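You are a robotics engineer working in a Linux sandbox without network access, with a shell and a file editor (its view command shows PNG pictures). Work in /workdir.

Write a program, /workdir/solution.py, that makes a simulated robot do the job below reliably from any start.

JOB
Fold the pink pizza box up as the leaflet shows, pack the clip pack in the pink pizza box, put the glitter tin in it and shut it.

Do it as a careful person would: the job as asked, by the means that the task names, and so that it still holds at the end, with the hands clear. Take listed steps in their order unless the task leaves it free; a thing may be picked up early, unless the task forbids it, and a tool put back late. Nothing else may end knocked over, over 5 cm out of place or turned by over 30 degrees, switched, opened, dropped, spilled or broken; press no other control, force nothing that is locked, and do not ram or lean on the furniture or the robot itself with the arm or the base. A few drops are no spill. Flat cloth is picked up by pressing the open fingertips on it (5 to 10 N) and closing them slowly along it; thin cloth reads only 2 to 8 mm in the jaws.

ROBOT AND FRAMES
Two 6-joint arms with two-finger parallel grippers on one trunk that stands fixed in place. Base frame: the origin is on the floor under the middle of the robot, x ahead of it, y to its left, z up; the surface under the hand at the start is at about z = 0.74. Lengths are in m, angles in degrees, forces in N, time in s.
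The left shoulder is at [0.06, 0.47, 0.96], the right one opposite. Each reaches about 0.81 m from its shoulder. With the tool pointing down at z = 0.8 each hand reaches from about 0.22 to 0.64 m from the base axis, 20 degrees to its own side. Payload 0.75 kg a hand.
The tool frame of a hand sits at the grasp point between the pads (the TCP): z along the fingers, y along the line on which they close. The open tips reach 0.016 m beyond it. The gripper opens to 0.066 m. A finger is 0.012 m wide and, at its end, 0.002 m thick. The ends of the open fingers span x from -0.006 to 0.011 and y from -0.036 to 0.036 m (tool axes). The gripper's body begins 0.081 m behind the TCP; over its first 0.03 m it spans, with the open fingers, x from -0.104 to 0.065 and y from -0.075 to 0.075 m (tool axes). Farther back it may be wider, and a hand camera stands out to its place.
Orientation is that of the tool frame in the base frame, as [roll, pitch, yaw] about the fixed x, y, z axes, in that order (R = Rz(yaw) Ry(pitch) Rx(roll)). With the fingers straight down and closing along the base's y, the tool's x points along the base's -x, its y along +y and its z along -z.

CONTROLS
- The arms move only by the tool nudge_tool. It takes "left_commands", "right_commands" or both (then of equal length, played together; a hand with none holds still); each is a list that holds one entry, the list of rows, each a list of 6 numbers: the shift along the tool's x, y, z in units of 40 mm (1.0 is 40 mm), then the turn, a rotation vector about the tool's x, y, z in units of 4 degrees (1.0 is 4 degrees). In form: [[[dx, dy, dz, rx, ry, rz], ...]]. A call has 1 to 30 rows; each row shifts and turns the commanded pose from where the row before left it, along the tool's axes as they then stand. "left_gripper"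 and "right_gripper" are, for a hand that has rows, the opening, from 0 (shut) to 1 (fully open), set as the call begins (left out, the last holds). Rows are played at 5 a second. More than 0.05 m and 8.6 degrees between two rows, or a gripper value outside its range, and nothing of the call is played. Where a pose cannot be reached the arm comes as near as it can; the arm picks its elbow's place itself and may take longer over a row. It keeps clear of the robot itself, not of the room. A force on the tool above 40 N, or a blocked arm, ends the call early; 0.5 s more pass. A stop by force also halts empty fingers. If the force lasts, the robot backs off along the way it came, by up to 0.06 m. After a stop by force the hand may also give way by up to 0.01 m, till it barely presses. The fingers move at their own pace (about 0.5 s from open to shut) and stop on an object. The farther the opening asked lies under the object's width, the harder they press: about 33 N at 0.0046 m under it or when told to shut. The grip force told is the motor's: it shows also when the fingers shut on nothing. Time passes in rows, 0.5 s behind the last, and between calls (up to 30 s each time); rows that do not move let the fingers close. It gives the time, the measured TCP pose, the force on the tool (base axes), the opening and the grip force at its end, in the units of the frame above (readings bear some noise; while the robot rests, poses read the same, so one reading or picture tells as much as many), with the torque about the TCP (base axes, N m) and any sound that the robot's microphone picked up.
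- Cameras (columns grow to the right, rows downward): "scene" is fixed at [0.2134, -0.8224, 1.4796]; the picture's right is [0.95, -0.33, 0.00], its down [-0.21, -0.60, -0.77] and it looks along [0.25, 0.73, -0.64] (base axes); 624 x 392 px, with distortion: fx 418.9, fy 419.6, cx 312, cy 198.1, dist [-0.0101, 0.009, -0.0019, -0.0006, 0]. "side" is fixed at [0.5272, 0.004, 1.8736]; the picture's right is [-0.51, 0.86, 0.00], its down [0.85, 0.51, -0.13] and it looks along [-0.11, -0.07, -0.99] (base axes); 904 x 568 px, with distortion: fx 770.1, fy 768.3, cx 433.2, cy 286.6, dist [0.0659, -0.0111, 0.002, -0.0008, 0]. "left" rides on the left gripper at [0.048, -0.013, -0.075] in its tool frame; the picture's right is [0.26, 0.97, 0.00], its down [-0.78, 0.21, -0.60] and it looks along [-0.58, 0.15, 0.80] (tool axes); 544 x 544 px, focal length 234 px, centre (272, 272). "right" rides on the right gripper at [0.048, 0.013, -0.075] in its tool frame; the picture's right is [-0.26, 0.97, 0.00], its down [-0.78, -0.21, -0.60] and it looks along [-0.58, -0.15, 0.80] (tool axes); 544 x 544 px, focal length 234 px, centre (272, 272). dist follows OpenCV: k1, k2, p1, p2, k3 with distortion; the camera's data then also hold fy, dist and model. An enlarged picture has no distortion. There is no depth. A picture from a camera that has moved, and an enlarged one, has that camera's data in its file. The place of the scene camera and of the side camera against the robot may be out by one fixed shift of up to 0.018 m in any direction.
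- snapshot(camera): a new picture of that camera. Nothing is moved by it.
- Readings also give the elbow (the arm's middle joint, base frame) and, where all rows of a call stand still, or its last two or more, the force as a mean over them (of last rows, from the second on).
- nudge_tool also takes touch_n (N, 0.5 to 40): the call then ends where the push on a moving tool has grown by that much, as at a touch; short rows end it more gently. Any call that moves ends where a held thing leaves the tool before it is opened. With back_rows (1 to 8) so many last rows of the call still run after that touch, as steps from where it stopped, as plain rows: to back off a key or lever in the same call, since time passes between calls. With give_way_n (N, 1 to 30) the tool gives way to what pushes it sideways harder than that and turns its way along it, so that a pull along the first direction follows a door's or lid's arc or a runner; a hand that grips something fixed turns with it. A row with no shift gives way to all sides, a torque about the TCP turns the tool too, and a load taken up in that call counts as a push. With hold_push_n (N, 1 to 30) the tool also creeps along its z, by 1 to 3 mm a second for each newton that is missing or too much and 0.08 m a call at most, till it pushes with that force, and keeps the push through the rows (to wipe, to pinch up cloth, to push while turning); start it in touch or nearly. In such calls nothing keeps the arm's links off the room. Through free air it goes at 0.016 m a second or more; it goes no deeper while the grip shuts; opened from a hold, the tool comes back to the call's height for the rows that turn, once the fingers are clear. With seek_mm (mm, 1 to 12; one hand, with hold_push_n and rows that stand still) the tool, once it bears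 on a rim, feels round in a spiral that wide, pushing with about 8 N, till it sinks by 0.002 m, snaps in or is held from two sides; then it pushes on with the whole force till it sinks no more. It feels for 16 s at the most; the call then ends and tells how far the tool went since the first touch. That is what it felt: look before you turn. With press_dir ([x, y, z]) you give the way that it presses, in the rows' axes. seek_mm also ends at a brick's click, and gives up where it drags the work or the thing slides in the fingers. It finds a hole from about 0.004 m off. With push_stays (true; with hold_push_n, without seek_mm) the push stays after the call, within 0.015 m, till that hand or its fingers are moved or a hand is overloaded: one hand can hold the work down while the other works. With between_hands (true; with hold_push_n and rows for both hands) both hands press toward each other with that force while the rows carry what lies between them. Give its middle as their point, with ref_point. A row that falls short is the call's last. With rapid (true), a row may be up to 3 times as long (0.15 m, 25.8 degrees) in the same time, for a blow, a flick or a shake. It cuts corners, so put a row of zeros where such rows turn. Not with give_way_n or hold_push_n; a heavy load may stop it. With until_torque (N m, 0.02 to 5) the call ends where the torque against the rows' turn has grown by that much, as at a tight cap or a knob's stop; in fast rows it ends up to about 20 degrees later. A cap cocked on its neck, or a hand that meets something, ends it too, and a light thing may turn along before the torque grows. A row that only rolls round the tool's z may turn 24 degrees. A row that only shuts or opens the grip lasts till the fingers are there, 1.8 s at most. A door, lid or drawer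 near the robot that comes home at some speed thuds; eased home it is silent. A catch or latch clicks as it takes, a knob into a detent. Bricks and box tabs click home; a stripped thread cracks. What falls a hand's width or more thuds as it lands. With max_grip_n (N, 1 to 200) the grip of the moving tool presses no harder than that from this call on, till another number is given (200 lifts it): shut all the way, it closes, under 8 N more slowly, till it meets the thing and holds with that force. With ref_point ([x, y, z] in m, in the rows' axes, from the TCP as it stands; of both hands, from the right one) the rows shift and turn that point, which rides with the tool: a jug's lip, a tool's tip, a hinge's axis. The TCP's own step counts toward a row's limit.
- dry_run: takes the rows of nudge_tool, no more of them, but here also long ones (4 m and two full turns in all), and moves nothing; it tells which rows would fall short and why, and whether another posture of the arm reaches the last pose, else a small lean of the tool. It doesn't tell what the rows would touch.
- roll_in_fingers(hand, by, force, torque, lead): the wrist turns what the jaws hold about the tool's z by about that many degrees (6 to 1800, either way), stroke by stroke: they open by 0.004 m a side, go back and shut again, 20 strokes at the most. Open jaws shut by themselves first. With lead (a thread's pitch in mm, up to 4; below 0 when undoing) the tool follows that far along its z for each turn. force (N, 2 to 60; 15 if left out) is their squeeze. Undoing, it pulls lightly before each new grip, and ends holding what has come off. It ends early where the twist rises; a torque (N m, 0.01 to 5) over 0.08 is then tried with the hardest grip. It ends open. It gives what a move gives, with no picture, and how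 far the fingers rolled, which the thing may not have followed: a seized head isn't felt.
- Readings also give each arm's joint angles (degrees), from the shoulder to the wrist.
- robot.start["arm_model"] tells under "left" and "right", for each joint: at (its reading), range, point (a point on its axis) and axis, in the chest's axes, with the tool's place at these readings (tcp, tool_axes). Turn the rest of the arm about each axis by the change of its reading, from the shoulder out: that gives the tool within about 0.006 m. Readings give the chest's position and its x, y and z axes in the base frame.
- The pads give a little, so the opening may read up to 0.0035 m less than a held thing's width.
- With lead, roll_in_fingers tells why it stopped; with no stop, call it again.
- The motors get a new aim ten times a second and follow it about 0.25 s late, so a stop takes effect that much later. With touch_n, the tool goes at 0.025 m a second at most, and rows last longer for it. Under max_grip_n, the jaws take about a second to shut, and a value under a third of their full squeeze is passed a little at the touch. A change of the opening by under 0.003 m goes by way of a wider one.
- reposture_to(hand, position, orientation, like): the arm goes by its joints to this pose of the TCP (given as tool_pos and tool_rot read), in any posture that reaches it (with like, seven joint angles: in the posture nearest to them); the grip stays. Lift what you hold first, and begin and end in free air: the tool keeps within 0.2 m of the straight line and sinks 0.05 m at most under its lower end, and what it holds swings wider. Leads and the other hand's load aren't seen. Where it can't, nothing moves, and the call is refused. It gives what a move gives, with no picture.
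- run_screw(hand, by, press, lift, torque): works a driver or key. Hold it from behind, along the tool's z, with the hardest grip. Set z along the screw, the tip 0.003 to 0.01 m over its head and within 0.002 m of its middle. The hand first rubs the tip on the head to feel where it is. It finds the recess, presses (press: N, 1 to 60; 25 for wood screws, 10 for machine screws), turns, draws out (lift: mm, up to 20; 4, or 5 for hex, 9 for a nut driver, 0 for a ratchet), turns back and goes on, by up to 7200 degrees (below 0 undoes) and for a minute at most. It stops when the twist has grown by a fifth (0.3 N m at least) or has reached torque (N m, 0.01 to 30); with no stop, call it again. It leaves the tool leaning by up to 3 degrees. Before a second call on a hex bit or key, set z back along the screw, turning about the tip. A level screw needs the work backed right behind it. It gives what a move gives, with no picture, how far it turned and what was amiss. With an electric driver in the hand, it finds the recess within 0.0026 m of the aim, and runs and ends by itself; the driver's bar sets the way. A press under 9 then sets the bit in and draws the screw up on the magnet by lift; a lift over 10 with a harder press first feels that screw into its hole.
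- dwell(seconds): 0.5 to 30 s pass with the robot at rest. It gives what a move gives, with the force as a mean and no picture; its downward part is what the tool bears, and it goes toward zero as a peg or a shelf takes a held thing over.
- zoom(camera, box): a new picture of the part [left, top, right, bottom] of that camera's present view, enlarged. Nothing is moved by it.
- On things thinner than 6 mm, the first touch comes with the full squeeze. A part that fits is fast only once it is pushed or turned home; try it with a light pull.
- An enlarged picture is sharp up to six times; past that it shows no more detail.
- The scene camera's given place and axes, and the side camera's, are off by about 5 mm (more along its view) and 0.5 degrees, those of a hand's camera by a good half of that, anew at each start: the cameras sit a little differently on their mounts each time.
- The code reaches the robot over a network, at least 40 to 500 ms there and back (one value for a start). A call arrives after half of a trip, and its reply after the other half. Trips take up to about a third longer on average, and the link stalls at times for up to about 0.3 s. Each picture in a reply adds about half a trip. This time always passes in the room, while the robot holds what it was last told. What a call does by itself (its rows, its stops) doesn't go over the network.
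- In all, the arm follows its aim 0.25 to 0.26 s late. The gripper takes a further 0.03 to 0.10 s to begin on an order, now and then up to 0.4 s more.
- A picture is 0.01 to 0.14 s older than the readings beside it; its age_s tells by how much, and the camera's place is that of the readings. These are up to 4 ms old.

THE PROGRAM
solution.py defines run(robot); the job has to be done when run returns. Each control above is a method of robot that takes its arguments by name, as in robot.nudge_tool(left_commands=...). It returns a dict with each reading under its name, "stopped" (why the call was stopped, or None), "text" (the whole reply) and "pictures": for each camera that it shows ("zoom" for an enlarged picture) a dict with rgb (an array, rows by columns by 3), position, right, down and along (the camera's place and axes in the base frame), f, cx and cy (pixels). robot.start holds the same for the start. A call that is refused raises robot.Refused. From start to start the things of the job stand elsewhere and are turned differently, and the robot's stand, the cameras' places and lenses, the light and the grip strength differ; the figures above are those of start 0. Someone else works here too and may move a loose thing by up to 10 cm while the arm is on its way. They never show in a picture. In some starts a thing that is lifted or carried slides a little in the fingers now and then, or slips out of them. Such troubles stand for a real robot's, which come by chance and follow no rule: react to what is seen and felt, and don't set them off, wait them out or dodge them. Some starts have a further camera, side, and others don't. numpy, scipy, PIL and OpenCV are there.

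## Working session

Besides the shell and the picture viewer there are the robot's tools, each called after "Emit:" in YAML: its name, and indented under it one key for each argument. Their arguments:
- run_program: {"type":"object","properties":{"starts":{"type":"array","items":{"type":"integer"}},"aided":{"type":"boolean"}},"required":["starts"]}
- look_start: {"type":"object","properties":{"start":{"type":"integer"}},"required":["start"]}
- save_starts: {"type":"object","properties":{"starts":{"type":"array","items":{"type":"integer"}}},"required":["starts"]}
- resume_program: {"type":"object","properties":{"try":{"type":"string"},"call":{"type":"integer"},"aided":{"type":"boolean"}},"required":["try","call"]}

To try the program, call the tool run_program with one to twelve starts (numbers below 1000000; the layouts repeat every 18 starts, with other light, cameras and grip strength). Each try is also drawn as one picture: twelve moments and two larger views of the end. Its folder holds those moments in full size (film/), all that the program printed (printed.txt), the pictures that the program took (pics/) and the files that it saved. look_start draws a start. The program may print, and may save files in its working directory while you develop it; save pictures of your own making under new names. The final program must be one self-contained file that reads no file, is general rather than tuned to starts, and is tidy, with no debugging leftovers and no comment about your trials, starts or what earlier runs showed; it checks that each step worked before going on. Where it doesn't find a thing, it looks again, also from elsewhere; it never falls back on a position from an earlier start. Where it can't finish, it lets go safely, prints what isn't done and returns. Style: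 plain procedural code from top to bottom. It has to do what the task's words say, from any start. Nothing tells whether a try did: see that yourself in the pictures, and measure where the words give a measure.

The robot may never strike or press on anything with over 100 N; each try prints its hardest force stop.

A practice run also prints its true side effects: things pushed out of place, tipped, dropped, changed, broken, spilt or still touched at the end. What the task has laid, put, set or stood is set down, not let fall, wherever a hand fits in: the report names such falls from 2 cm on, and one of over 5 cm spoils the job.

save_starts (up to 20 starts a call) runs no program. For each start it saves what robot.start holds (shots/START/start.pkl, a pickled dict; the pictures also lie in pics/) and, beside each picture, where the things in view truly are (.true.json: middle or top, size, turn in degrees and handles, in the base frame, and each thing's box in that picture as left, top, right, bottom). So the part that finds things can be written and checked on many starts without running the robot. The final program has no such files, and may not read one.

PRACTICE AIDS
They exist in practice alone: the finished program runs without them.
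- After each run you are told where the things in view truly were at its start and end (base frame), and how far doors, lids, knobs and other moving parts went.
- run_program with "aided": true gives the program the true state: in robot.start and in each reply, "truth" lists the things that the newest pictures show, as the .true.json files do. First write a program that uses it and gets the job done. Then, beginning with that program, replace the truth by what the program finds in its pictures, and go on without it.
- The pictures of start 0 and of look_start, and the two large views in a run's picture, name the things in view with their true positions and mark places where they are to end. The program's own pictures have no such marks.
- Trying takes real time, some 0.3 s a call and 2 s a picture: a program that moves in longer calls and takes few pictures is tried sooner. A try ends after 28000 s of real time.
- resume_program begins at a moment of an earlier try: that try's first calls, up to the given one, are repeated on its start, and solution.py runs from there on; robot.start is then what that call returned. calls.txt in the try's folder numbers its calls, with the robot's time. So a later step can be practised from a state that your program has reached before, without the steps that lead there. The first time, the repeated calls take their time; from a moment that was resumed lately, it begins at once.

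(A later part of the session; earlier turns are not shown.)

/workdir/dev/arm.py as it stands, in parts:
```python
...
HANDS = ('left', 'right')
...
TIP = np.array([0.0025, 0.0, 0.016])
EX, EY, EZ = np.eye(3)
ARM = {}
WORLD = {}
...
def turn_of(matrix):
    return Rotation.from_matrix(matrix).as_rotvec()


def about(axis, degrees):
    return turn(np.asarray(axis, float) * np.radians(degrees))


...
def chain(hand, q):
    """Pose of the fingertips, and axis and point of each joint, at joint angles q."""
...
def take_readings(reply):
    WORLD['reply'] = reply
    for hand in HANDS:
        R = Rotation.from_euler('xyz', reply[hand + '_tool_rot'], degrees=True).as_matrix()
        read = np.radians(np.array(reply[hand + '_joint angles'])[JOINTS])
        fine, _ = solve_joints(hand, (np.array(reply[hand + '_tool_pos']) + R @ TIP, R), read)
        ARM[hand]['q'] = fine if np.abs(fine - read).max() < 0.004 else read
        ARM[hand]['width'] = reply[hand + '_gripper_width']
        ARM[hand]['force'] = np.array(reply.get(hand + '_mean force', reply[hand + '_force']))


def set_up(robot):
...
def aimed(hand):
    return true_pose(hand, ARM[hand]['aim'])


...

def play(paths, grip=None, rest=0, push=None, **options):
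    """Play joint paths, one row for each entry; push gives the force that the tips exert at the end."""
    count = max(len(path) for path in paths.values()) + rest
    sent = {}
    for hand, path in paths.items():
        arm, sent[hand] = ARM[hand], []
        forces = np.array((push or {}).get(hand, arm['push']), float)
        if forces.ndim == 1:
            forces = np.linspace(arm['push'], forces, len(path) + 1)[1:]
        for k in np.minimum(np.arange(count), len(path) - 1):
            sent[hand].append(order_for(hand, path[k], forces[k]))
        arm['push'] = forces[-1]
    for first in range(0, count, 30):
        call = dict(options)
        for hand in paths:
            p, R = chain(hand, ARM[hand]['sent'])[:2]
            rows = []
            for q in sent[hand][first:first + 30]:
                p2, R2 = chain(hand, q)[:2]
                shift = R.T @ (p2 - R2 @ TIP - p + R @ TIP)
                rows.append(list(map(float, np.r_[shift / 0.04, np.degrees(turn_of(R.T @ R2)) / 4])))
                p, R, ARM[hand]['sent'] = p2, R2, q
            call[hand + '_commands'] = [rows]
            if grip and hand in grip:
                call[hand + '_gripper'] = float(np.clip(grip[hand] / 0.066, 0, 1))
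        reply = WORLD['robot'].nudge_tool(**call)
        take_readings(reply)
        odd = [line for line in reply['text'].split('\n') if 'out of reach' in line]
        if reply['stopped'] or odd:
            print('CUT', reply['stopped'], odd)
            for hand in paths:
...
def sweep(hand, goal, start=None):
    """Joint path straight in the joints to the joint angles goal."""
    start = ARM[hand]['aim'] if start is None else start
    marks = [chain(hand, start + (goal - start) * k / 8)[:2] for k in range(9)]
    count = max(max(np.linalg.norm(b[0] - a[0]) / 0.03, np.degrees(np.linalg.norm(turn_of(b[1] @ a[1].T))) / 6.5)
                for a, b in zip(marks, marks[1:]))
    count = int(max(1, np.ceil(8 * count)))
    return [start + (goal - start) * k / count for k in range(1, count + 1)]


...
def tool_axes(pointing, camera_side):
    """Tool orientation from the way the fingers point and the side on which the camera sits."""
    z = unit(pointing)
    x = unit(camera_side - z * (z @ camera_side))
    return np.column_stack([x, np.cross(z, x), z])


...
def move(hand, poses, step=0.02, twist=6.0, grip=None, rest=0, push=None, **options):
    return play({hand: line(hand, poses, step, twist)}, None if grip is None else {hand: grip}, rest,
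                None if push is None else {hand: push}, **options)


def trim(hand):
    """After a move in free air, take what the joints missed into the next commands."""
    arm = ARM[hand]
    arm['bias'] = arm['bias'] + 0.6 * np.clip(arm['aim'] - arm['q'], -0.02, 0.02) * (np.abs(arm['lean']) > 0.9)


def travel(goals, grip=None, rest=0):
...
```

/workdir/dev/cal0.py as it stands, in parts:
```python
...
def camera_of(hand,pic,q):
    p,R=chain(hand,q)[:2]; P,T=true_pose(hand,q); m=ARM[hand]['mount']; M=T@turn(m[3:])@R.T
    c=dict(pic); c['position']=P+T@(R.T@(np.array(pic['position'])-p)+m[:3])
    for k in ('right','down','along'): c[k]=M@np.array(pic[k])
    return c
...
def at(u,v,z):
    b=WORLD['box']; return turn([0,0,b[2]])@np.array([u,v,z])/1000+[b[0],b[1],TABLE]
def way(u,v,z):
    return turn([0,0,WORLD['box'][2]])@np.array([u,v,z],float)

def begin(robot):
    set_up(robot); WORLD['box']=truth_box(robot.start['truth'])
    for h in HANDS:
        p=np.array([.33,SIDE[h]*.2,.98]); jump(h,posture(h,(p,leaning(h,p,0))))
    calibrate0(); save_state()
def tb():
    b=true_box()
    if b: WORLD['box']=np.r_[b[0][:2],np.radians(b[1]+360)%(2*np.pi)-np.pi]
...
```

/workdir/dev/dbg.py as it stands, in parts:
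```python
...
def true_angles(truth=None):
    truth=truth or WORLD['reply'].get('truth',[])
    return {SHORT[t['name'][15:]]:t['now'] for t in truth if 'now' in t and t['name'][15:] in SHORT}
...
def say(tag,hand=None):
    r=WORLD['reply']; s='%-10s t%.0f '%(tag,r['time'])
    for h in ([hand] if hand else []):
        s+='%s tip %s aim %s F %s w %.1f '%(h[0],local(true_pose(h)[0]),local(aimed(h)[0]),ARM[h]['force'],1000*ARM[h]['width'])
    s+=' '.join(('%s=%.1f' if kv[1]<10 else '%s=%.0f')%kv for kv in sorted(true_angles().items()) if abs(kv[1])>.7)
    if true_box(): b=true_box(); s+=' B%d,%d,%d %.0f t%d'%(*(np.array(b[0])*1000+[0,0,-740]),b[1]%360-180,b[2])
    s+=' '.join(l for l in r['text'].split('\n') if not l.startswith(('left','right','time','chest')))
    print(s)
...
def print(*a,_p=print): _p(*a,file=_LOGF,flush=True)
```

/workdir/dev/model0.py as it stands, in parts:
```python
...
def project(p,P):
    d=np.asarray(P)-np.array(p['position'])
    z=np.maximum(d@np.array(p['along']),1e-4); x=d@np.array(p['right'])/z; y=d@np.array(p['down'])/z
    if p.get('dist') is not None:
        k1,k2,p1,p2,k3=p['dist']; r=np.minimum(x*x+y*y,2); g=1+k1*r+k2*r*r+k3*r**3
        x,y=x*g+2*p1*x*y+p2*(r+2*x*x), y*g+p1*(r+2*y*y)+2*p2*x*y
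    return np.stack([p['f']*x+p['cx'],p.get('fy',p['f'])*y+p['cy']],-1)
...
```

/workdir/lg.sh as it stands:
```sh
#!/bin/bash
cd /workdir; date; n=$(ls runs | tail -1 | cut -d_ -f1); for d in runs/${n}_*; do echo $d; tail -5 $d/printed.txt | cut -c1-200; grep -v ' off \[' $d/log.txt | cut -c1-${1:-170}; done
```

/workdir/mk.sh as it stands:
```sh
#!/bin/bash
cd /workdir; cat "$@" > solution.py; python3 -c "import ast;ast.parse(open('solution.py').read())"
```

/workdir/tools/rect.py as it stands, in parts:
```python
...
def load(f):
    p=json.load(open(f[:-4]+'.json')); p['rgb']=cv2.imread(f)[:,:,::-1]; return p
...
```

```bash
cd /workdir && cat > dev/e4.py <<'E'
def run(robot):
    begin(robot); WORLD['cams']=robot.start['pictures']
    L,h='left','right'
    p=at(60,150,110); travel({L:(p,tool_axes(way(0.3,-.9,-.8),way(0,1,0)))},grip={L:.066})
    th0=0
    for s,G,N,top,tilt in ((1,7,22,18,0),(1,7,22,33,0),(1,7,22,48,0)):
        robot.snapshot(camera='side'); take_readings(robot.dwell(seconds=.5))
        tb(); R0=tool_axes(way(0,tilt,-1),way(0,-1,0)); th0=true_angles().get('far',0)
        def P(u,z,roll,w): # inner fingertip
            R=about(way(0,1,0),-s*roll)@R0
            return (at(s*u,-70,z)+R[:,1]*np.sign(R[:,1]@way(s,0,0))*w/2,R)
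        def geo(u,th):
            d=np.array([101.5+49.2*np.cos(np.radians(th))-u,49.2*np.sin(np.radians(th))-3]); return np.degrees(np.arctan2(d[1],d[0])),np.hypot(*d)/1000
        z=4+4*tilt; r0=geo(90,th0)[0]
        travel({h:P(90,60,r0,.066)},grip={h:.066})
        move(h,[P(90,15,r0,.066)]); trim(h)
        move(h,[P(90,z,r0,.066)],step=.004)
        move(h,[P(90,z,r0,.066)],push=[0,0,-N*.5]); say('press',h)
        move(h,[P(90,z,r0,.066)],grip=0,max_grip_n=G,rest=3); say('grip',h)
        w=ARM[h]['width']; u=90+33-w*500
        for a in np.arange(th0+3,top+.1,5):
            move(h,[P(u,z,geo(u,a)[0],w+geo(u,a)[1]-geo(u,th0)[1])],twist=1.5,push=[0,0,-N]); say('roll%d'%a,h)
        robot.snapshot(camera='scene');robot.snapshot(camera='right');robot.snapshot(camera='left');robot.snapshot(camera='side')
        move(h,[aimed(h)],grip=.066,max_grip_n=200,rest=2,push=[0,0,-3]); say('open',h)
        p,R=aimed(h); move(h,[(p+EZ*.04,R)],push=[0,0,0]); say('up',h)
        take_readings(robot.dwell(seconds=5)); say('5s')
E
./mk.sh dev/arm.py dev/model0.py dev/dbg.py dev/cal0.py dev/e4.py
```

```text
(no output)
```

Emit:
run_program:
  starts: [17]
  aided: true

```text
start 17: the program ran to its end; ended at 135 s after 84 calls; force stops 0; side effects: none; picture: runs/010_start17/film.png
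truly, at the start (base frame, m): pink pizza box middle [0.391, -0.077, 0.741], turned 179.0 degrees; clip pack middle [0.44, 0.299, 0.754], turned -63.0 degrees; pink pizza box inside top [0.391, -0.079, 0.743], turned 179.0 degrees; glitter tin middle [0.325, 0.251, 0.754], turned -77.0 degrees; pink pizza box right side middle [0.265, -0.076, 0.741], turned to 0.0 degrees (shut 90.0, open 0.0); pink pizza box front wall middle [0.392, 0.054, 0.741], turned to -0.0 degrees (shut 90.0, open 0.0); pink pizza box right front ear middle [0.266, 0.056, 0.741], turned to -0.0 degrees (shut 90.0, open 0.0); pink pizza box back wall middle [0.39, -0.208, 0.741], turned to -0.0 degrees (shut 90.0, open 0.0); pink pizza box wall top middle [0.392, 0.082, 0.741], turned to -0.0 degrees (shut 90.0, open 0.0); pink pizza box right back ear middle [0.264, -0.207, 0.741], turned to 0.0 degrees (shut 90.0, open 0.0); pink pizza box left side middle [0.517, -0.078, 0.741], turned to 0.0 degrees (shut 90.0, open 0.0); pink pizza box inner wall middle [0.392, 0.109, 0.741], turned to 0.0 degrees (shut 90.0, open 0.0); goods tray middle [0.39, 0.278, 0.745], turned -67.0 degrees; pink pizza box left front ear middle [0.518, 0.054, 0.741], turned to -0.0 degrees (shut 90.0, open 0.0); pink pizza box left back ear middle [0.516, -0.209, 0.741], turned to 0.0 degrees (shut 90.0, open 0.0); pink pizza box lid middle [0.389, -0.334, 0.741], turned to 0.0 degrees (shut 90.0, open 0.0)
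truly, at the end (base frame, m): pink pizza box middle [0.38, -0.084, 0.741], turned 180.0 degrees; clip pack middle [0.44, 0.299, 0.754], turned -63.0 degrees; pink pizza box inside top [0.38, -0.086, 0.743], turned 180.0 degrees; glitter tin middle [0.325, 0.251, 0.754], turned -77.0 degrees; pink pizza box left back ear middle [0.505, -0.216, 0.742], turned to 0.1 degrees (shut 90.0, open 0.0); pink pizza box left side middle [0.506, -0.085, 0.742], turned to 0.1 degrees (shut 90.0, open 0.0); pink pizza box wall top middle [0.38, 0.075, 0.742], turned to -0.0 degrees (shut 90.0, open 0.0); pink pizza box left front ear middle [0.506, 0.048, 0.742], turned to 0.1 degrees (shut 90.0, open 0.0); pink pizza box inner wall middle [0.38, 0.102, 0.742], turned to -0.0 degrees (shut 90.0, open 0.0); pink pizza box front wall middle [0.38, 0.047, 0.742], turned to 0.1 degrees (shut 90.0, open 0.0); pink pizza box back wall middle [0.379, -0.216, 0.742], turned to 0.0 degrees (shut 90.0, open 0.0); pink pizza box left lid wing middle [0.495, -0.345, 0.742], turned to 0.0 degrees (shut 90.0, open 0.0); pink pizza box right front ear middle [0.254, 0.048, 0.742], turned to 0.2 degrees (shut 90.0, open 0.0); pink pizza box lid middle [0.379, -0.342, 0.742], turned to -0.0 degrees (shut 90.0, open 0.0); goods tray middle [0.39, 0.278, 0.745], turned -67.0 degrees; box leaflet middle [0.711, -0.04, 0.873], turned -79.0 degrees
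truly, parts that move: pink pizza box right side turns from 90 (shut) to 0 (open) degrees: 0 at the start, 0 to 0.1 on the way, 0.1 at the end; pink pizza box front wall turns from 90 (shut) to 0 (open) degrees: -0 at the start, -0 to 0.2 on the way, 0.1 at the end; pink pizza box right front ear turns from 90 (shut) to 0 (open) degrees: -0 at the start, -0 to 0.2 on the way, 0.2 at the end; pink pizza box back wall turns from 90 (shut) to 0 (open) degrees: -0 at the start, -0 to 0.1 on the way, 0 at the end; pink pizza box wall top turns from 90 (shut) to 0 (open) degrees: -0 at the start, -0 to -0 on the way, -0 at the end; pink pizza box right back ear turns from 90 (shut) to 0 (open) degrees: 0 at the start, 0 to 0.1 on the way, 0.1 at the end; pink pizza box left side turns from 90 (shut) to 0 (open) degrees: 0 at the start, 0 to 12.2 on the way, 0.1 at the end; pink pizza box inner wall turns from 90 (shut) to 0 (open) degrees: 0 at the start, 0 to 0 on the way, -0 at the end
```

```bash
cd /workdir && ./lg.sh 170
```

```text
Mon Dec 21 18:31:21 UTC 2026
runs/010_start17
press      t52 r tip [120.7 -71.4   2.4] aim [123.  -70.    2.4] F [-6.1 -3.4 22.6] w 64.5  B391,-77,1 -1 t0
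grip       t58 r tip [123.8 -71.3   2.2] aim [123.  -70.    2.4] F [ 1.4  0.5 19. ] w 57.8  B392,-77,1 0 t0
roll3      t59 r tip [123.  -72.    3.6] aim [122.9 -70.    3.8] F [ 6.9  3.9 11.4] w 57.7 far=2.7 B392,-78,1 -1 t0
roll8      t60 r tip [121.9 -72.6   5.2] aim [122.7 -70.    6. ] F [ 7.5  4.2 11.9] w 57.5 far=7.0 B391,-78,1 -1 t0
roll13     t62 r tip [120.9 -73.2   7.5] aim [122.3 -70.    8.1] F [ 6.4  3.7 12. ] w 57.4 far=12 B390,-78,1 -1 t0
roll18     t63 r tip [113.9 -73.2   7.7] aim [121.7 -70.   10.2] F [0.8 2.2 9.7] w 40.4  B392,-78,1 -1 t0
open       t65 r tip [120.1 -70.4  13.7] aim [121.7 -70.   10.2] F [-1.7 -1.5  1. ] w 65.4  B385,-79,1 -1 t0
up         t66 r tip [121.8 -68.7  49.5] aim [121.7 -70.   50.2] F [ 0.   0.8 -1.1] w 65.4  B385,-79,1 -1 t0
5s         t72  B385,-79,1 -1 t0
press      t77 r tip [123.2 -71.5   2.3] aim [123.  -70.    2.4] F [-5.3 -3.1 19.7] w 65.3  B385,-79,1 -1 t0
grip       t84 r tip [124.  -71.6   2. ] aim [123.  -70.    2.4] F [ 1.1  0.1 20.3] w 58.9  B387,-79,1 -1 t0
roll3      t85 r tip [123.7 -71.7   3.5] aim [122.9 -70.    3.8] F [ 6.3  4.  11.9] w 58.5 far=2.9 B387,-79,1 -1 t0
roll8      t86 r tip [121.8 -73.1   5.4] aim [122.7 -70.    6. ] F [ 7.6  3.9 10. ] w 58.5 far=7.2 B386,-80,1 -1 t0
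roll13     t88 r tip [120.6 -73.4   7.9] aim [122.3 -70.    8.2] F [ 7.9  3.6 11.2] w 58.3 far=12 B385,-80,1 -1 t0
roll18     t90 r tip [111.  -72.7   6.2] aim [121.7 -70.   10.3] F [-1.7 -0.3 12.7] w 26.1  B391,-80,1 -1 t0
roll23     t92 r tip [107.1 -72.4   3.8] aim [121.  -70.   12.4] F [1.6 1.5 5.8] w 0.0  B400,-81,1 0 t0
roll28     t93 r tip [107.  -72.5   3.7] aim [120.  -70.   14.4] F [1.2 2.9 8.9] w 0.0  B400,-81,1 0 t0
open       t95 r tip [119.3 -74.4  16.3] aim [120.  -70.   14.4] F [-0.4 -0.5  3.8] w 65.9  B381,-82,1 -1 t0
up         t96 r tip [119.7 -70.2  53.1] aim [120.  -70.   54.4] F [-0.1  0.2 -1.2] w 65.9  B381,-82,1 -1 t0
5s         t102  B381,-82,1 -1 t0
press      t108 r tip [124.2 -71.2   2. ] aim [123.  -70.    2.4] F [-1.8 -0.2 19.1] w 65.3  B381,-82,1 -1 t0
grip       t114 r tip [124.4 -70.8   2. ] aim [123.  -70.    2.4] F [ 1.   0.3 19.3] w 59.9  B384,-82,1 -1 t0
roll3      t115 r tip [122.8 -72.    3.2] aim [122.9 -70.    3.8] F [6.6 4.  9.2] w 59.6 far=2.9 B383,-82,1 -1 t0
roll8      t117 r tip [121.7 -72.5   5.7] aim [122.7 -70.    6. ] F [ 6.2  4.4 10.5] w 59.3 far=7.7 B382,-83,1 -1 t0
roll13     t118 r tip [120.3 -73.3   7.8] aim [122.3 -70.    8.2] F [ 6.5  4.3 10.8] w 59.3 far=12 B381,-83,1 -1 t0
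roll18     t120 r tip [113.1 -72.9   7.5] aim [121.7 -70.   10.4] F [-1.9 -0.8 11.3] w 37.8  B385,-83,1 -1 t0
roll23     t121 r tip [109.2 -72.4   5.8] aim [120.9 -70.   12.5] F [-0.5  0.2  8.4] w 16.0  B392,-82,1 -1 t0
roll28     t122 r tip [107.2 -72.8   4. ] aim [120.  -70.   14.5] F [2.4 2.5 8.1] w 0.0  B398,-83,1 -1 t0
roll33     t124 r tip [106.9 -73.1   4. ] aim [118.9 -70.   16.4] F [4.  4.3 5.5] w 0.0  B398,-83,1 -1 t0
roll38     t125 r tip [105.9 -74.2   4. ] aim [117.6 -70.   18.2] F [3.4 4.  4. ] w 0.0  B397,-84,1 -1 t0
roll43     t126 r tip [104.8 -75.    4.2] aim [116.1 -70.   19.9] F [3.9 4.2 5. ] w 0.0  B396,-85,1 -1 t0
open       t128 r tip [117.8 -73.1  23.6] aim [116.1 -70.   19.9] F [ 0.7 -0.8  2.4] w 65.4  B380,-84,1 0 t0
up         t129 r tip [116.3 -72.4  58.1] aim [116.1 -70.   59.9] F [ 0.4 -1.  -2.1] w 66.2  B380,-84,1 0 t0
5s         t135  B380,-84,1 0 t0
```

```bash
cd /workdir
cat > dev/e4.py <<'E'
def run(robot):
    begin(robot); WORLD['cams']=robot.start['pictures']
    L,h='left','right'
    p=at(60,150,110); travel({L:(p,tool_axes(way(0.3,-.9,-.8),way(0,1,0)))},grip={L:.066})
    th0=0
    for G,N,top,u0,fast in ((4,15,24,90,0),(12,32,24,90,0),(7,22,24,96,0),(7,22,24,90,1),(9,26,24,96,1)):
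        robot.snapshot(camera='side'); take_readings(robot.dwell(seconds=.5)); s=1;tilt=0
        tb(); R0=tool_axes(way(0,tilt,-1),way(0,-1,0)); th0=true_angles().get('far',0)
        def P(u,z,roll,w): # inner fingertip
            R=about(way(0,1,0),-s*roll)@R0
            return (at(s*u,-70,z)+R[:,1]*np.sign(R[:,1]@way(s,0,0))*w/2,R)
        def geo(u,th):
            d=np.array([101.5+49.2*np.cos(np.radians(th))-u,49.2*np.sin(np.radians(th))-3]); return np.degrees(np.arctan2(d[1],d[0])),np.hypot(*d)/1000
        z=4+4*tilt; r0=geo(90,th0)[0]; w0=.066-(u0-90)/1000
        travel({h:P(u0,60,r0,w0)},grip={h:w0})
        move(h,[P(u0,15,r0,w0)]); trim(h)
        move(h,[P(u0,z,r0,w0)],step=.004)
        move(h,[P(u0,z,r0,w0)],push=[0,0,-N*.5])
        move(h,[P(u0,z,r0,w0)],grip=0,max_grip_n=G,rest=3); say('grip',h)
        w=ARM[h]['width']; u=u0+w0*500-w*500; out=[]
        for a in np.arange(th0+3,top+.1,3) if not fast else (3,15,top):
            move(h,[P(u,z,geo(u,a)[0],w+geo(u,a)[1]-geo(u,th0)[1])],twist=4,push=[0,0,-N]); out.append('%d:%.1f/%.1f'%(a,true_angles().get('far',-1),ARM[h]['width']*1000))
            if ARM[h]['width']<.048: break
        print(G,N,u0,fast,*out)
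        move(h,[aimed(h)],grip=.066,max_grip_n=200,rest=2,push=[0,0,-3])
        p,R=aimed(h); move(h,[(p+EZ*.04,R)],push=[0,0,0]); say('up')
E
./mk.sh dev/arm.py dev/model0.py dev/dbg.py dev/cal0.py dev/e4.py
```

```text
(no output)
```

Emit:
run_program:
  starts: [17]
  aided: true

```text
start 17: the program ran to its end; ended at 143 s after 89 calls; force stops 0; side effects: none; picture: runs/011_start17/film.png
truly, at the start (base frame, m): pink pizza box middle [0.391, -0.077, 0.741], turned 179.0 degrees; clip pack middle [0.44, 0.299, 0.754], turned -63.0 degrees; pink pizza box inside top [0.391, -0.079, 0.743], turned 179.0 degrees; glitter tin middle [0.325, 0.251, 0.754], turned -77.0 degrees; pink pizza box right side middle [0.265, -0.076, 0.741], turned to 0.0 degrees (shut 90.0, open 0.0); pink pizza box front wall middle [0.392, 0.054, 0.741], turned to -0.0 degrees (shut 90.0, open 0.0); pink pizza box right front ear middle [0.266, 0.056, 0.741], turned to -0.0 degrees (shut 90.0, open 0.0); pink pizza box back wall middle [0.39, -0.208, 0.741], turned to -0.0 degrees (shut 90.0, open 0.0); pink pizza box wall top middle [0.392, 0.082, 0.741], turned to -0.0 degrees (shut 90.0, open 0.0); pink pizza box right back ear middle [0.264, -0.207, 0.741], turned to 0.0 degrees (shut 90.0, open 0.0); pink pizza box left side middle [0.517, -0.078, 0.741], turned to 0.0 degrees (shut 90.0, open 0.0); pink pizza box inner wall middle [0.392, 0.109, 0.741], turned to 0.0 degrees (shut 90.0, open 0.0); goods tray middle [0.39, 0.278, 0.745], turned -67.0 degrees; pink pizza box left front ear middle [0.518, 0.054, 0.741], turned to -0.0 degrees (shut 90.0, open 0.0); pink pizza box left back ear middle [0.516, -0.209, 0.741], turned to 0.0 degrees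 (shut 90.0, open 0.0); pink pizza box lid middle [0.389, -0.334, 0.741], turned to 0.0 degrees (shut 90.0, open 0.0)
truly, at the end (base frame, m): pink pizza box middle [0.361, -0.084, 0.741], turned 177.0 degrees; clip pack middle [0.44, 0.299, 0.754], turned -63.0 degrees; pink pizza box inside top [0.361, -0.085, 0.743], turned 177.0 degrees; glitter tin middle [0.325, 0.251, 0.754], turned -77.0 degrees; pink pizza box left side middle [0.487, -0.091, 0.743], turned to 3.4 degrees (shut 90.0, open 0.0); pink pizza box left back ear middle [0.479, -0.221, 0.743], turned to 0.2 degrees (shut 90.0, open 0.0); pink pizza box left front ear middle [0.494, 0.041, 0.743], turned to 0.2 degrees (shut 90.0, open 0.0); pink pizza box inner wall middle [0.372, 0.103, 0.742], turned to -0.0 degrees (shut 90.0, open 0.0); pink pizza box wall top middle [0.37, 0.075, 0.742], turned to -0.0 degrees (shut 90.0, open 0.0); pink pizza box front wall middle [0.368, 0.048, 0.742], turned to 0.1 degrees (shut 90.0, open 0.0); pink pizza box back wall middle [0.353, -0.215, 0.742], turned to 0.0 degrees (shut 90.0, open 0.0); pink pizza box left lid wing middle [0.462, -0.35, 0.742], turned to 0.0 degrees (shut 90.0, open 0.0); goods tray middle [0.39, 0.278, 0.745], turned -67.0 degrees; pink pizza box right front ear middle [0.243, 0.056, 0.742], turned to 0.0 degrees (shut 90.0, open 0.0); pink pizza box lid middle [0.346, -0.34, 0.742], turned to -0.0 degrees (shut 90.0, open 0.0); box leaflet middle [0.711, -0.04, 0.873], turned -79.0 degrees
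truly, parts that move: pink pizza box right side turns from 90 (shut) to 0 (open) degrees: 0 at the start, 0 to 0 on the way, 0 at the end; pink pizza box front wall turns from 90 (shut) to 0 (open) degrees: -0 at the start, -0 to 0.3 on the way, 0.1 at the end; pink pizza box right front ear turns from 90 (shut) to 0 (open) degrees: -0 at the start, -0 to -0 on the way, 0 at the end; pink pizza box back wall turns from 90 (shut) to 0 (open) degrees: -0 at the start, -0 to 0.1 on the way, 0 at the end; pink pizza box wall top turns from 90 (shut) to 0 (open) degrees: -0 at the start, -0 to -0 on the way, -0 at the end; pink pizza box right back ear turns from 90 (shut) to 0 (open) degrees: 0 at the start, 0 to 0.1 on the way, 0.1 at the end; pink pizza box left side turns from 90 (shut) to 0 (open) degrees: 0 at the start, 0 to 14.7 on the way, 3.4 at the end; pink pizza box inner wall turns from 90 (shut) to 0 (open) degrees: 0 at the start, 0 to 0 on the way, -0 at the end
```

```bash
cd /workdir && ./lg.sh 170
```

```text
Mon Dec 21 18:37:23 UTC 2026
runs/011_start17
grip       t58 r tip [124.4 -71.3   2.4] aim [123.  -70.    2.4] F [ 1.4  0.6 15.9] w 57.3  B392,-77,1 0 t0
4 15 90 0 3:1.3/50.6 6:0.2/41.6
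up         t63  B379,-77,1 -1 t0
grip       t75 r tip [123.1 -70.2   2.1] aim [123.  -70.    2.4] F [-0.9 -0.9 24.8] w 59.3  B382,-77,1 -1 t0
12 32 90 0 3:2.8/59.2 6:5.7/59.5 9:8.0/59.4 12:10.8/59.3 15:13.7/58.7 18:0.6/54.6 21:0.4/26.5
up         t85  B374,-80,1 -2 t0
grip       t97 r tip [125.5 -72.2   2.3] aim [126.  -70.    2.7] F [-4.2 -3.5 20.3] w 55.3  B377,-80,1 -2 t0
7 22 96 0 3:3.0/54.9 6:6.0/55.0 9:9.0/54.6 12:11.7/54.5 15:14.5/54.7 18:0.8/38.6
up         t105 far=0.8 B369,-81,1 -2 t0
grip       t117 r tip [123.7 -71.9   2.3] aim [123.  -70.    2.7] F [-3.4 -2.6 19.8] w 59.6  B372,-81,1 -2 t0
7 22 90 1 3:3.0/59.4 15:13.6/58.8 24:0.7/36.5
up         t124  B366,-82,1 -3 t0
grip       t136 r tip [124.4 -70.5   2.2] aim [126.  -70.    2.8] F [-2.  -1.7 25.8] w 54.3  B366,-82,1 -3 t0
9 26 96 1 3:3.0/53.8 15:14.7/53.3 24:3.4/34.1
up         t142 far=3.4 B361,-84,1 -3 t0
```

```bash
cd /workdir
cat > dev/e4.py <<'E'
def run(robot):
    begin(robot); WORLD['cams']=robot.start['pictures']
    L,h='left','right'
    p=at(140,90,30); travel({L:(p,tool_axes(way(0.3,-.9,-.8),way(0,-1,0)*-1))},grip={L:.066})
    th0=0; V=-20
    for n,(G,N,top,u0,fast) in enumerate(((15,36,24,97,0),(9,26,30,97,1),(9,26,40,97,1),(9,26,50,97,1))):
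        robot.snapshot(camera='side'); take_readings(robot.dwell(seconds=.5)); s=1;tilt=0
        tb(); R0=tool_axes(way(0,tilt,-1),way(0,-1,0)); th0=true_angles().get('far',0)
        def P(u,z,roll,w): # inner fingertip
            R=about(way(0,1,0),-s*roll)@R0
            return (at(s*u,V,z)+R[:,1]*np.sign(R[:,1]@way(s,0,0))*w/2,R)
        def geo(u,th):
            d=np.array([101.5+49.2*np.cos(np.radians(th))-u,49.2*np.sin(np.radians(th))-3]); return np.degrees(np.arctan2(d[1],d[0])),np.hypot(*d)/1000
        z=4+4*tilt; r0=geo(u0,0)[0]; w0=.066-(u0-90)/1000
        travel({h:P(u0,60,r0,w0)},grip={h:w0})
        move(h,[P(u0,15,r0,w0)]); trim(h)
        move(h,[P(u0,z,r0,w0)],step=.004)
        move(h,[P(u0,z,r0,w0)],push=[0,0,-N*.5])
        move(h,[P(u0,z,r0,w0)],grip=0,max_grip_n=G,rest=3); say('grip',h)
        w=ARM[h]['width']; u=u0+w0*500-w*500; out=[]
        def zoom():
            pic=robot.snapshot(camera=L)['pictures'][L]; c=project(camera_of(L,pic,ARM[L]['q']),at(148,V,8)); c=np.clip(c,45,499)
            robot.zoom(camera=L,box=[int(c[0]-45),int(c[1]-45),int(c[0]+45),int(c[1]+45)])
        for a in (1,6,10,12,14,16,18,20,22) if not fast else (3,15,top):
            move(h,[P(u,z,geo(u,a)[0],w+geo(u,a)[1]-geo(u,0)[1])],twist=4,push=[0,0,-N]); out.append('%d:%.1f/%.1f/%.2f'%(a,true_angles().get('far',-1),ARM[h]['width']*1000,WORLD['reply']['right_ft_torque'][1]))
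            if n==0 and a in(1,10,14,16): zoom()
            if ARM[h]['width']<.046: break
        print(G,N,u0,fast,*out)
        move(h,[aimed(h)],grip=.066,max_grip_n=200,rest=2,push=[0,0,-3])
        p,R=aimed(h); move(h,[(p+EZ*.04,R)],push=[0,0,0]); say('up')
E
./mk.sh dev/arm.py dev/model0.py dev/dbg.py dev/cal0.py dev/e4.py
```

```text
(no output)
```

Emit:
run_program:
  starts: [17]
  aided: true

```text
start 17: the program crashed; ended at 45 s after 25 calls; force stops 0; side effects: none; picture: runs/012_start17/film.png
truly, at the start (base frame, m): pink pizza box middle [0.391, -0.077, 0.741], turned 179.0 degrees; clip pack middle [0.44, 0.299, 0.754], turned -63.0 degrees; pink pizza box inside top [0.391, -0.079, 0.743], turned 179.0 degrees; glitter tin middle [0.325, 0.251, 0.754], turned -77.0 degrees; pink pizza box right side middle [0.265, -0.076, 0.741], turned to 0.0 degrees (shut 90.0, open 0.0); pink pizza box front wall middle [0.392, 0.054, 0.741], turned to -0.0 degrees (shut 90.0, open 0.0); pink pizza box right front ear middle [0.266, 0.056, 0.741], turned to -0.0 degrees (shut 90.0, open 0.0); pink pizza box back wall middle [0.39, -0.208, 0.741], turned to -0.0 degrees (shut 90.0, open 0.0); pink pizza box wall top middle [0.392, 0.082, 0.741], turned to -0.0 degrees (shut 90.0, open 0.0); pink pizza box right back ear middle [0.264, -0.207, 0.741], turned to 0.0 degrees (shut 90.0, open 0.0); pink pizza box left side middle [0.517, -0.078, 0.741], turned to 0.0 degrees (shut 90.0, open 0.0); pink pizza box inner wall middle [0.392, 0.109, 0.741], turned to 0.0 degrees (shut 90.0, open 0.0); goods tray middle [0.39, 0.278, 0.745], turned -67.0 degrees; pink pizza box left front ear middle [0.518, 0.054, 0.741], turned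 to -0.0 degrees (shut 90.0, open 0.0); pink pizza box left back ear middle [0.516, -0.209, 0.741], turned to 0.0 degrees (shut 90.0, open 0.0); pink pizza box lid middle [0.389, -0.334, 0.741], turned to 0.0 degrees (shut 90.0, open 0.0)
truly, at the end (base frame, m): pink pizza box middle [0.391, -0.077, 0.741], turned 179.0 degrees; clip pack middle [0.44, 0.299, 0.754], turned -63.0 degrees; pink pizza box inside top [0.391, -0.079, 0.743], turned 179.0 degrees; glitter tin middle [0.325, 0.251, 0.754], turned -77.0 degrees; pink pizza box left front ear middle [0.518, 0.054, 0.741], turned to -0.0 degrees (shut 90.0, open 0.0); pink pizza box left side middle [0.517, -0.078, 0.741], turned to 0.0 degrees (shut 90.0, open 0.0); pink pizza box front wall middle [0.392, 0.054, 0.741], turned to -0.0 degrees (shut 90.0, open 0.0); pink pizza box wall top middle [0.392, 0.082, 0.741], turned to -0.0 degrees (shut 90.0, open 0.0); pink pizza box inner wall middle [0.392, 0.109, 0.741], turned to 0.0 degrees (shut 90.0, open 0.0); pink pizza box back wall middle [0.39, -0.208, 0.741], turned to -0.0 degrees (shut 90.0, open 0.0); box leaflet middle [0.711, -0.04, 0.873], turned -79.0 degrees; pink pizza box lid middle [0.389, -0.334, 0.741], turned to 0.0 degrees (shut 90.0, open 0.0); pink pizza box right back ear middle [0.264, -0.207, 0.741], turned to 0.0 degrees (shut 90.0, open 0.0); pink pizza box left back ear middle [0.516, -0.209, 0.741], turned to 0.0 degrees (shut 90.0, open 0.0); pink pizza box right lid wing middle [0.272, -0.337, 0.741], turned to 0.0 degrees (shut 90.0, open 0.0); pink pizza box left lid wing middle [0.505, -0.339, 0.741], turned to 0.0 degrees (shut 90.0, open 0.0)
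truly, parts that move: pink pizza box right side turns from 90 (shut) to 0 (open) degrees: 0 at the start, 0 to 0 on the way, 0 at the end; pink pizza box front wall turns from 90 (shut) to 0 (open) degrees: -0 at the start, -0 to -0 on the way, -0 at the end; pink pizza box right front ear turns from 90 (shut) to 0 (open) degrees: -0 at the start, -0 to -0 on the way, -0 at the end; pink pizza box back wall turns from 90 (shut) to 0 (open) degrees: -0 at the start, -0 to -0 on the way, -0 at the end; pink pizza box wall top turns from 90 (shut) to 0 (open) degrees: -0 at the start, -0 to -0 on the way, -0 at the end; pink pizza box right back ear turns from 90 (shut) to 0 (open) degrees: 0 at the start, 0 to 0 on the way, 0 at the end; pink pizza box left side turns from 90 (shut) to 0 (open) degrees: 0 at the start, 0 to 0 on the way, 0 at the end; pink pizza box inner wall turns from 90 (shut) to 0 (open) degrees: 0 at the start, 0 to 0 on the way, 0 at the end
Traceback (most recent call last):
  File "solution.py", line 413, in run
    travel({h:P(u0,60,r0,w0)},grip={h:w0})
    ~~~~~~^^^^^^^^^^^^^^^^^^^^^^^^^^^^^^^^
  File "solution.py", line 258, in travel
    raise GiveUp('the %s hand cannot reach %s' % (hand, np.round(pose[0], 3)))
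<run_path>.GiveUp: the right hand cannot reach [ 0.5 -0.1  0.8]
```

```bash
cd /workdir && ./lg.sh 220; ls runs/012*/pics | grep zoom
```

```text
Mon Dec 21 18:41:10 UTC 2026
runs/012_start17
    travel({h:P(u0,60,r0,w0)},grip={h:w0})
    ~~~~~~^^^^^^^^^^^^^^^^^^^^^^^^^^^^^^^^
  File "solution.py", line 258, in travel
    raise GiveUp('the %s hand cannot reach %s' % (hand, np.round(pose[0], 3)))
<run_path>.GiveUp: the right hand cannot reach [ 0.5 -0.1  0.8]
```

```bash
cd /workdir && cat > tools/fake.py <<'E'
# kinematic stand-in: catches reach errors and typos before a real run
import sys,pickle,json,runpy,os,numpy as np
from scipy.spatial.transform import Rotation
n=int(sys.argv[1]) if len(sys.argv)>1 else 17
os.makedirs('/tmp/fake',exist_ok=True); os.chdir('/tmp/fake')
S={}; exec(compile(open('/workdir/solution.py').read(),'solution.py','exec'),S)
class R:
    fake=True
    class Refused(Exception): pass
    def __init__(s):
        s.start=pickle.load(open(f'/workdir/shots/{n}/start.pkl','rb'))
        s.start['truth']=json.load(open(f'/workdir/shots/{n}/pics/000_side.true.json'))['things']; s.w={'left':.066,'right':.066}; s.t=0; s.calls=0
    def rep(s,**k):
        r=dict(s.start); r.update(stopped=None,text='',time=s.t); s.calls+=1
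        for h in S['HANDS']:
            q=k.get(h,S['ARM'][h]['aim']); p,M=S['chain'](h,q)[:2]
            r[h+'_tool_pos']=p-M@S['TIP']; r[h+'_tool_rot']=Rotation.from_matrix(M).as_euler('xyz',degrees=True); r[h+'_joint angles']=np.insert(np.degrees(q),2,0); r[h+'_gripper_width']=s.w[h]
        return r
    def reposture_to(s,hand,position,orientation,like): s.t+=1.5; return s.rep(**{hand:np.radians(np.delete(like,2))})
    def nudge_tool(s,**k):
        for h in S['HANDS']:
            if h+'_commands' in k:
                a=np.array(k[h+'_commands'][0]); m=len(a); f=3 if k.get('rapid') else 1
                assert (np.linalg.norm(a[:,:3],axis=1)*.04).max()<.05*f and (np.linalg.norm(a[:,3:],axis=1)*4).max()<8.6*f,('row too long',h,np.abs(a).max(0))
            if h+'_gripper' in k: s.w[h]=k[h+'_gripper']*.066 if k[h+'_gripper']>0 or 'max_grip_n' not in k else min(s.w[h],.055)
        s.t+=m*.2+.7; return s.rep()
    def dwell(s,seconds): s.t+=seconds; return s.rep()
    def snapshot(s,camera): return {'pictures':{camera:s.start['pictures'][camera]}}
    def zoom(s,camera,box): return {'pictures':{'zoom':s.start['pictures'][camera]}}
r=R(); S['run'](r); print('fake ok t=%.0f calls=%d'%(r.t,r.calls))
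E
sed -i "s/^    calibrate0(); save_state()/    if not getattr(robot,'fake',0): calibrate0(); save_state()/" dev/cal0.py
sed -i 's/V=-20/V=-75/; s/p=at(140,90,30)/p=at(130,50,30)/; s/way(0.3,-.9,-.8),way(0,-1,0)\*-1/way(0.5,-.9,-.6),way(0,1,0)/' dev/e4.py
cat > mk.sh <<'E'
#!/bin/bash
cd /workdir; cat "$@" > solution.py; python3 tools/fake.py ${ST:-17} 2>&1 | tail -${TL:-4}
E
./mk.sh dev/arm.py dev/model0.py dev/dbg.py dev/cal0.py dev/e4.py
```

```text
                     ~~~~~~^^^^^^^^^^^^^^^^^^^^^^^^^^^^^^^^^^^^^^^^^^^^^^^^^^^^^^^^^^^^^^
  File "solution.py", line 258, in travel
    raise GiveUp('the %s hand cannot reach %s' % (hand, np.round(pose[0], 3)))
GiveUp: the left hand cannot reach [ 0.5 -0.   0.8]
```

```bash
cd /workdir && cat > /tmp/a.py <<'E'
import pickle,numpy as np
np.set_printoptions(precision=4,suppress=True,linewidth=200)
exec(open('dev/arm.py').read())
class R: start=pickle.load(open('shots/17/start.pkl','rb'))
set_up(R)
for h in HANDS[:1]:
    print(np.degrees(ARM[h]['limits']))
    p,M,ax,pt=chain(h,np.radians([0,0,90,0,90,0])); print(p,M,ax,pt,sep='\n')
for n in range(18):
    s=pickle.load(open(f'shots/{n}/start.pkl','rb')); print(n,s['chest position'],s['arm_model']['left']['point'][1],end=' | ')
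E
python3 /tmp/a.py
```

```text
[[-171. -100.   24. -171. -101. -171.]
 [ 171.   66.  174.  171.  122.  171.]]
[0.4171 0.47   1.0443]
[[-1.     -0.0007  0.0008]
 [-0.0007  1.      0.0001]
 [-0.0008  0.0001 -1.    ]]
[[ 0.      0.     -1.    ]
 [ 0.      1.      0.    ]
 [ 0.      1.      0.    ]
 [-1.      0.      0.    ]
 [ 0.      1.      0.0001]
 [-0.     -0.0001  1.    ]]
[[0.06   0.47   0.9119]
 [0.06   0.47   0.96  ]
 [0.1195 0.4701 1.26  ]
 [0.3195 0.47   1.26  ]
 [0.4196 0.47   1.26  ]
 [0.4195 0.47   1.1553]]
0 [-0.0, 0.0001, 0.96] [0.06, 0.47, 0.0] | 1 [0.0, -0.0001, 0.9601] [0.06, 0.47, 0.0] | 2 [-0.0001, -0.0, 0.9601] [0.06, 0.47, 0.0] | 3 [0.0003, 0.0, 0.9601] [0.06, 0.47, 0.0] | 4 [-0.0001, -0.0002, 0.9598] [0.06, 0.47, 0.0] | 5 [0.0, 0.0001, 0.96] [0.06, 0.47, 0.0] | 6 [0.0001, -0.0, 0.96] [0.06, 0.47, 0.0] | 7 [0.0001, 0.0, 0.96] [0.06, 0.47, 0.0] | 8 [0.0, 0.0002, 0.9601] [0.06, 0.47, 0.0] | 9 [-0.0001, 0.0001, 0.96] [0.06, 0.47, 0.0] | 10 [-0.0001, -0.0, 0.9601] [0.06, 0.47, 0.0] | 11 [-0.0, -0.0001, 0.9598] [0.06, 0.47, 0.0] | 12 [0.0001, -0.0002, 0.9602] [0.06, 0.47, 0.0] | 13 [0.0, -0.0001, 0.96] [0.06, 0.47, 0.0] | 14 [-0.0, 0.0, 0.96] [0.06, 0.47, 0.0] | 15 [0.0002, 0.0, 0.96] [0.06, 0.47, 0.0] | 16 [-0.0, -0.0001, 0.9598] [0.06, 0.47, 0.0] | 17 [-0.0, 0.0, 0.96] [0.06, 0.47, 0.0] | 
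```

```bash
cd /workdir
sed -i 's/p=at(130,50,30)/p=at(110,50,30)/; s/way(0.5,-.9,-.6),way(0,1,0)/way(0.5,-.9,-.8),way(0,1,0)/' dev/e4.py; ./mk.sh dev/arm.py dev/model0.py dev/dbg.py dev/cal0.py dev/e4.py
```

```text
  File "/workdir/tools/fake.py", line 24, in nudge_tool
    assert (np.linalg.norm(a[:,:3],axis=1)*.04).max()<.05*f and (np.linalg.norm(a[:,3:],axis=1)*4).max()<8.6*f,('row too long',h,np.abs(a).max(0))
           ^^^^^^^^^^^^^^^^^^^^^^^^^^^^^^^^^^^^^^^^^^^^^^^^^^^^^^^^^^^^^^^^^^^^^^^^^^^^^^^^^^^^^^^^^^^^^^^^^^^
AssertionError: ('row too long', 'right', array([0.4, 0.9, 0.9, 1.6, 0.9, 0.3]))
```

```bash
cd /workdir && sed -i 's/np.linalg.norm(b\[0\] - a\[0\]) \/ 0.03, np.degrees(np.linalg.norm(turn_of(b\[1\] @ a\[1\].T))) \/ 6.5)/np.linalg.norm(b[0] - a[0]) \/ 0.025, np.degrees(np.linalg.norm(turn_of(b[1] @ a[1].T))) \/ 6.0)/' dev/arm.py; ./mk.sh dev/arm.py dev/model0.py dev/dbg.py dev/cal0.py dev/e4.py
```

```text
  File "/workdir/tools/fake.py", line 24, in nudge_tool
    assert (np.linalg.norm(a[:,:3],axis=1)*.04).max()<.05*f and (np.linalg.norm(a[:,3:],axis=1)*4).max()<8.6*f,('row too long',h,np.abs(a).max(0))
           ^^^^^^^^^^^^^^^^^^^^^^^^^^^^^^^^^^^^^^^^^^^^^^^^^^^^^^^^^^^^^^^^^^^^^^^^^^^^^^^^^^^^^^^^^^^^^^^^^^^
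AssertionError: ('row too long', 'right', array([0.4, 0.9, 0.9, 1.6, 0.9, 0.3]))
```

```bash
cd /workdir && TL=14 ./mk.sh dev/arm.py dev/model0.py dev/dbg.py dev/cal0.py dev/e4.py | head -8; grep -n "0.025" dev/arm.py
```

```text
    r=R(); S['run'](r); print('fake ok t=%.0f calls=%d'%(r.t,r.calls))
           ~~~~~~~~^^^
  File "solution.py", line 427, in run
    move(h,[aimed(h)],grip=.066,max_grip_n=200,rest=2,push=[0,0,-3])
    ~~~~^^^^^^^^^^^^^^^^^^^^^^^^^^^^^^^^^^^^^^^^^^^^^^^^^^^^^^^^^^^^
  File "solution.py", line 243, in move
    return play({hand: line(hand, poses, step, twist)}, None if grip is None else {hand: grip}, rest,
                None if push is None else {hand: push}, **options)
205:    count = max(max(np.linalg.norm(b[0] - a[0]) / 0.025, np.degrees(np.linalg.norm(turn_of(b[1] @ a[1].T))) / 6.0)
```

```bash
cd /workdir && python3 - <<'E'
s=open('dev/arm.py').read()
old=s[s.index("    for first in range(0, count, 30):"):s.index("            call[hand + '_commands'] = [rows]")]
new='''    rows = {hand: [] for hand in paths}
    for k in range(count):
        steps = {hand: row_between(hand, ARM[hand]['sent'], sent[hand][k]) for hand in paths}
        parts = int(1 + max(max(np.linalg.norm(row[:3]) / 1.15, np.linalg.norm(row[3:]) / 2.0) for row in steps.values()))
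        for hand in paths:
            marks = np.linspace(ARM[hand]['sent'], sent[hand][k], parts + 1)
            rows[hand] += [row_between(hand, a, b) for a, b in zip(marks, marks[1:])]
            ARM[hand]['sent'] = sent[hand][k]
    for first in range(0, max(map(len, rows.values())), 30):
        call = dict(options)
        for hand in paths:
'''
s=s.replace(old,new).replace("call[hand + '_commands'] = [rows]","call[hand + '_commands'] = [rows[hand][first:first + 30]]")
s=s.replace('''def play(paths''','''def row_between(hand, q, q2):
    (p, R), (p2, R2) = chain(hand, q)[:2], chain(hand, q2)[:2]
    shift = R.T @ (p2 - R2 @ TIP - p + R @ TIP)
    return list(map(float, np.r_[shift / 0.04, np.degrees(turn_of(R.T @ R2)) / 4]))


def play(paths''')
open('dev/arm.py','w').write(s)
E
./mk.sh dev/arm.py dev/model0.py dev/dbg.py dev/cal0.py dev/e4.py
```

```text
fake ok t=71 calls=53
```

Emit:
run_program:
  starts: [17]
  aided: true

```text
start 17: the program ran to its end; ended at 95 s after 65 calls; force stops 1, the hardest at 49 N; side effects: none; picture: runs/013_start17/film.png
truly, at the start (base frame, m): pink pizza box middle [0.391, -0.077, 0.741], turned 179.0 degrees; clip pack middle [0.44, 0.299, 0.754], turned -63.0 degrees; pink pizza box inside top [0.391, -0.079, 0.743], turned 179.0 degrees; glitter tin middle [0.325, 0.251, 0.754], turned -77.0 degrees; pink pizza box right side middle [0.265, -0.076, 0.741], turned to 0.0 degrees (shut 90.0, open 0.0); pink pizza box front wall middle [0.392, 0.054, 0.741], turned to -0.0 degrees (shut 90.0, open 0.0); pink pizza box right front ear middle [0.266, 0.056, 0.741], turned to -0.0 degrees (shut 90.0, open 0.0); pink pizza box back wall middle [0.39, -0.208, 0.741], turned to -0.0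 degrees (shut 90.0, open 0.0); pink pizza box wall top middle [0.392, 0.082, 0.741], turned to -0.0 degrees (shut 90.0, open 0.0); pink pizza box right back ear middle [0.264, -0.207, 0.741], turned to 0.0 degrees (shut 90.0, open 0.0); pink pizza box left side middle [0.517, -0.078, 0.741], turned to 0.0 degrees (shut 90.0, open 0.0); pink pizza box inner wall middle [0.392, 0.109, 0.741], turned to 0.0 degrees (shut 90.0, open 0.0); goods tray middle [0.39, 0.278, 0.745], turned -67.0 degrees; pink pizza box left front ear middle [0.518, 0.054, 0.741], turned to -0.0 degrees (shut 90.0, open 0.0); pink pizza box left back ear middle [0.516, -0.209, 0.741], turned to 0.0 degrees (shut 90.0, open 0.0); pink pizza box lid middle [0.389, -0.334, 0.741], turned to 0.0 degrees (shut 90.0, open 0.0)
truly, at the end (base frame, m): pink pizza box middle [0.373, -0.082, 0.741], turned 176.0 degrees; clip pack middle [0.44, 0.299, 0.754], turned -63.0 degrees; pink pizza box inside top [0.373, -0.084, 0.743], turned 176.0 degrees; glitter tin middle [0.325, 0.251, 0.754], turned -77.0 degrees; pink pizza box left front ear middle [0.504, 0.041, 0.755], turned to 0.1 degrees (shut 90.0, open 0.0); pink pizza box left side middle [0.494, -0.092, 0.755], turned to 34.5 degrees (shut 90.0, open 0.0); pink pizza box left back ear middle [0.484, -0.222, 0.755], turned to 0.3 degrees (shut 90.0, open 0.0); pink pizza box front wall middle [0.383, 0.049, 0.742], turned to 0.2 degrees (shut 90.0, open 0.0); pink pizza box back wall middle [0.363, -0.213, 0.742], turned to 0.3 degrees (shut 90.0, open 0.0); pink pizza box wall top middle [0.385, 0.077, 0.742], turned to -0.0 degrees (shut 90.0, open 0.0); pink pizza box inner wall middle [0.387, 0.104, 0.742], turned to -0.0 degrees (shut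 90.0, open 0.0); box leaflet middle [0.711, -0.04, 0.873], turned -79.0 degrees; pink pizza box left lid wing middle [0.469, -0.351, 0.742], turned to 0.0 degrees (shut 90.0, open 0.0); pink pizza box lid middle [0.353, -0.339, 0.742], turned to -0.3 degrees (shut 90.0, open 0.0); pink pizza box right front ear middle [0.257, 0.06, 0.742], turned to 0.2 degrees (shut 90.0, open 0.0); pink pizza box right back ear middle [0.237, -0.203, 0.742], turned to 0.1 degrees (shut 90.0, open 0.0)
truly, parts that move: pink pizza box right side turns from 90 (shut) to 0 (open) degrees: 0 at the start, 0 to 0.2 on the way, 0.2 at the end; pink pizza box front wall turns from 90 (shut) to 0 (open) degrees: -0 at the start, -0 to 0.4 on the way, 0.2 at the end; pink pizza box right front ear turns from 90 (shut) to 0 (open) degrees: -0 at the start, -0 to 0.2 on the way, 0.2 at the end; pink pizza box back wall turns from 90 (shut) to 0 (open) degrees: -0 at the start, -0 to 0.3 on the way, 0.3 at the end; pink pizza box wall top turns from 90 (shut) to 0 (open) degrees: -0 at the start, -0 to -0 on the way, -0 at the end; pink pizza box right back ear turns from 90 (shut) to 0 (open) degrees: 0 at the start, 0 to 0.1 on the way, 0.1 at the end; pink pizza box left side turns from 90 (shut) to 0 (open) degrees: 0 at the start, 0 to 72.2 on the way, 34.5 at the end; pink pizza box inner wall turns from 90 (shut) to 0 (open) degrees: 0 at the start, 0 to 0 on the way, -0 at the end
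```

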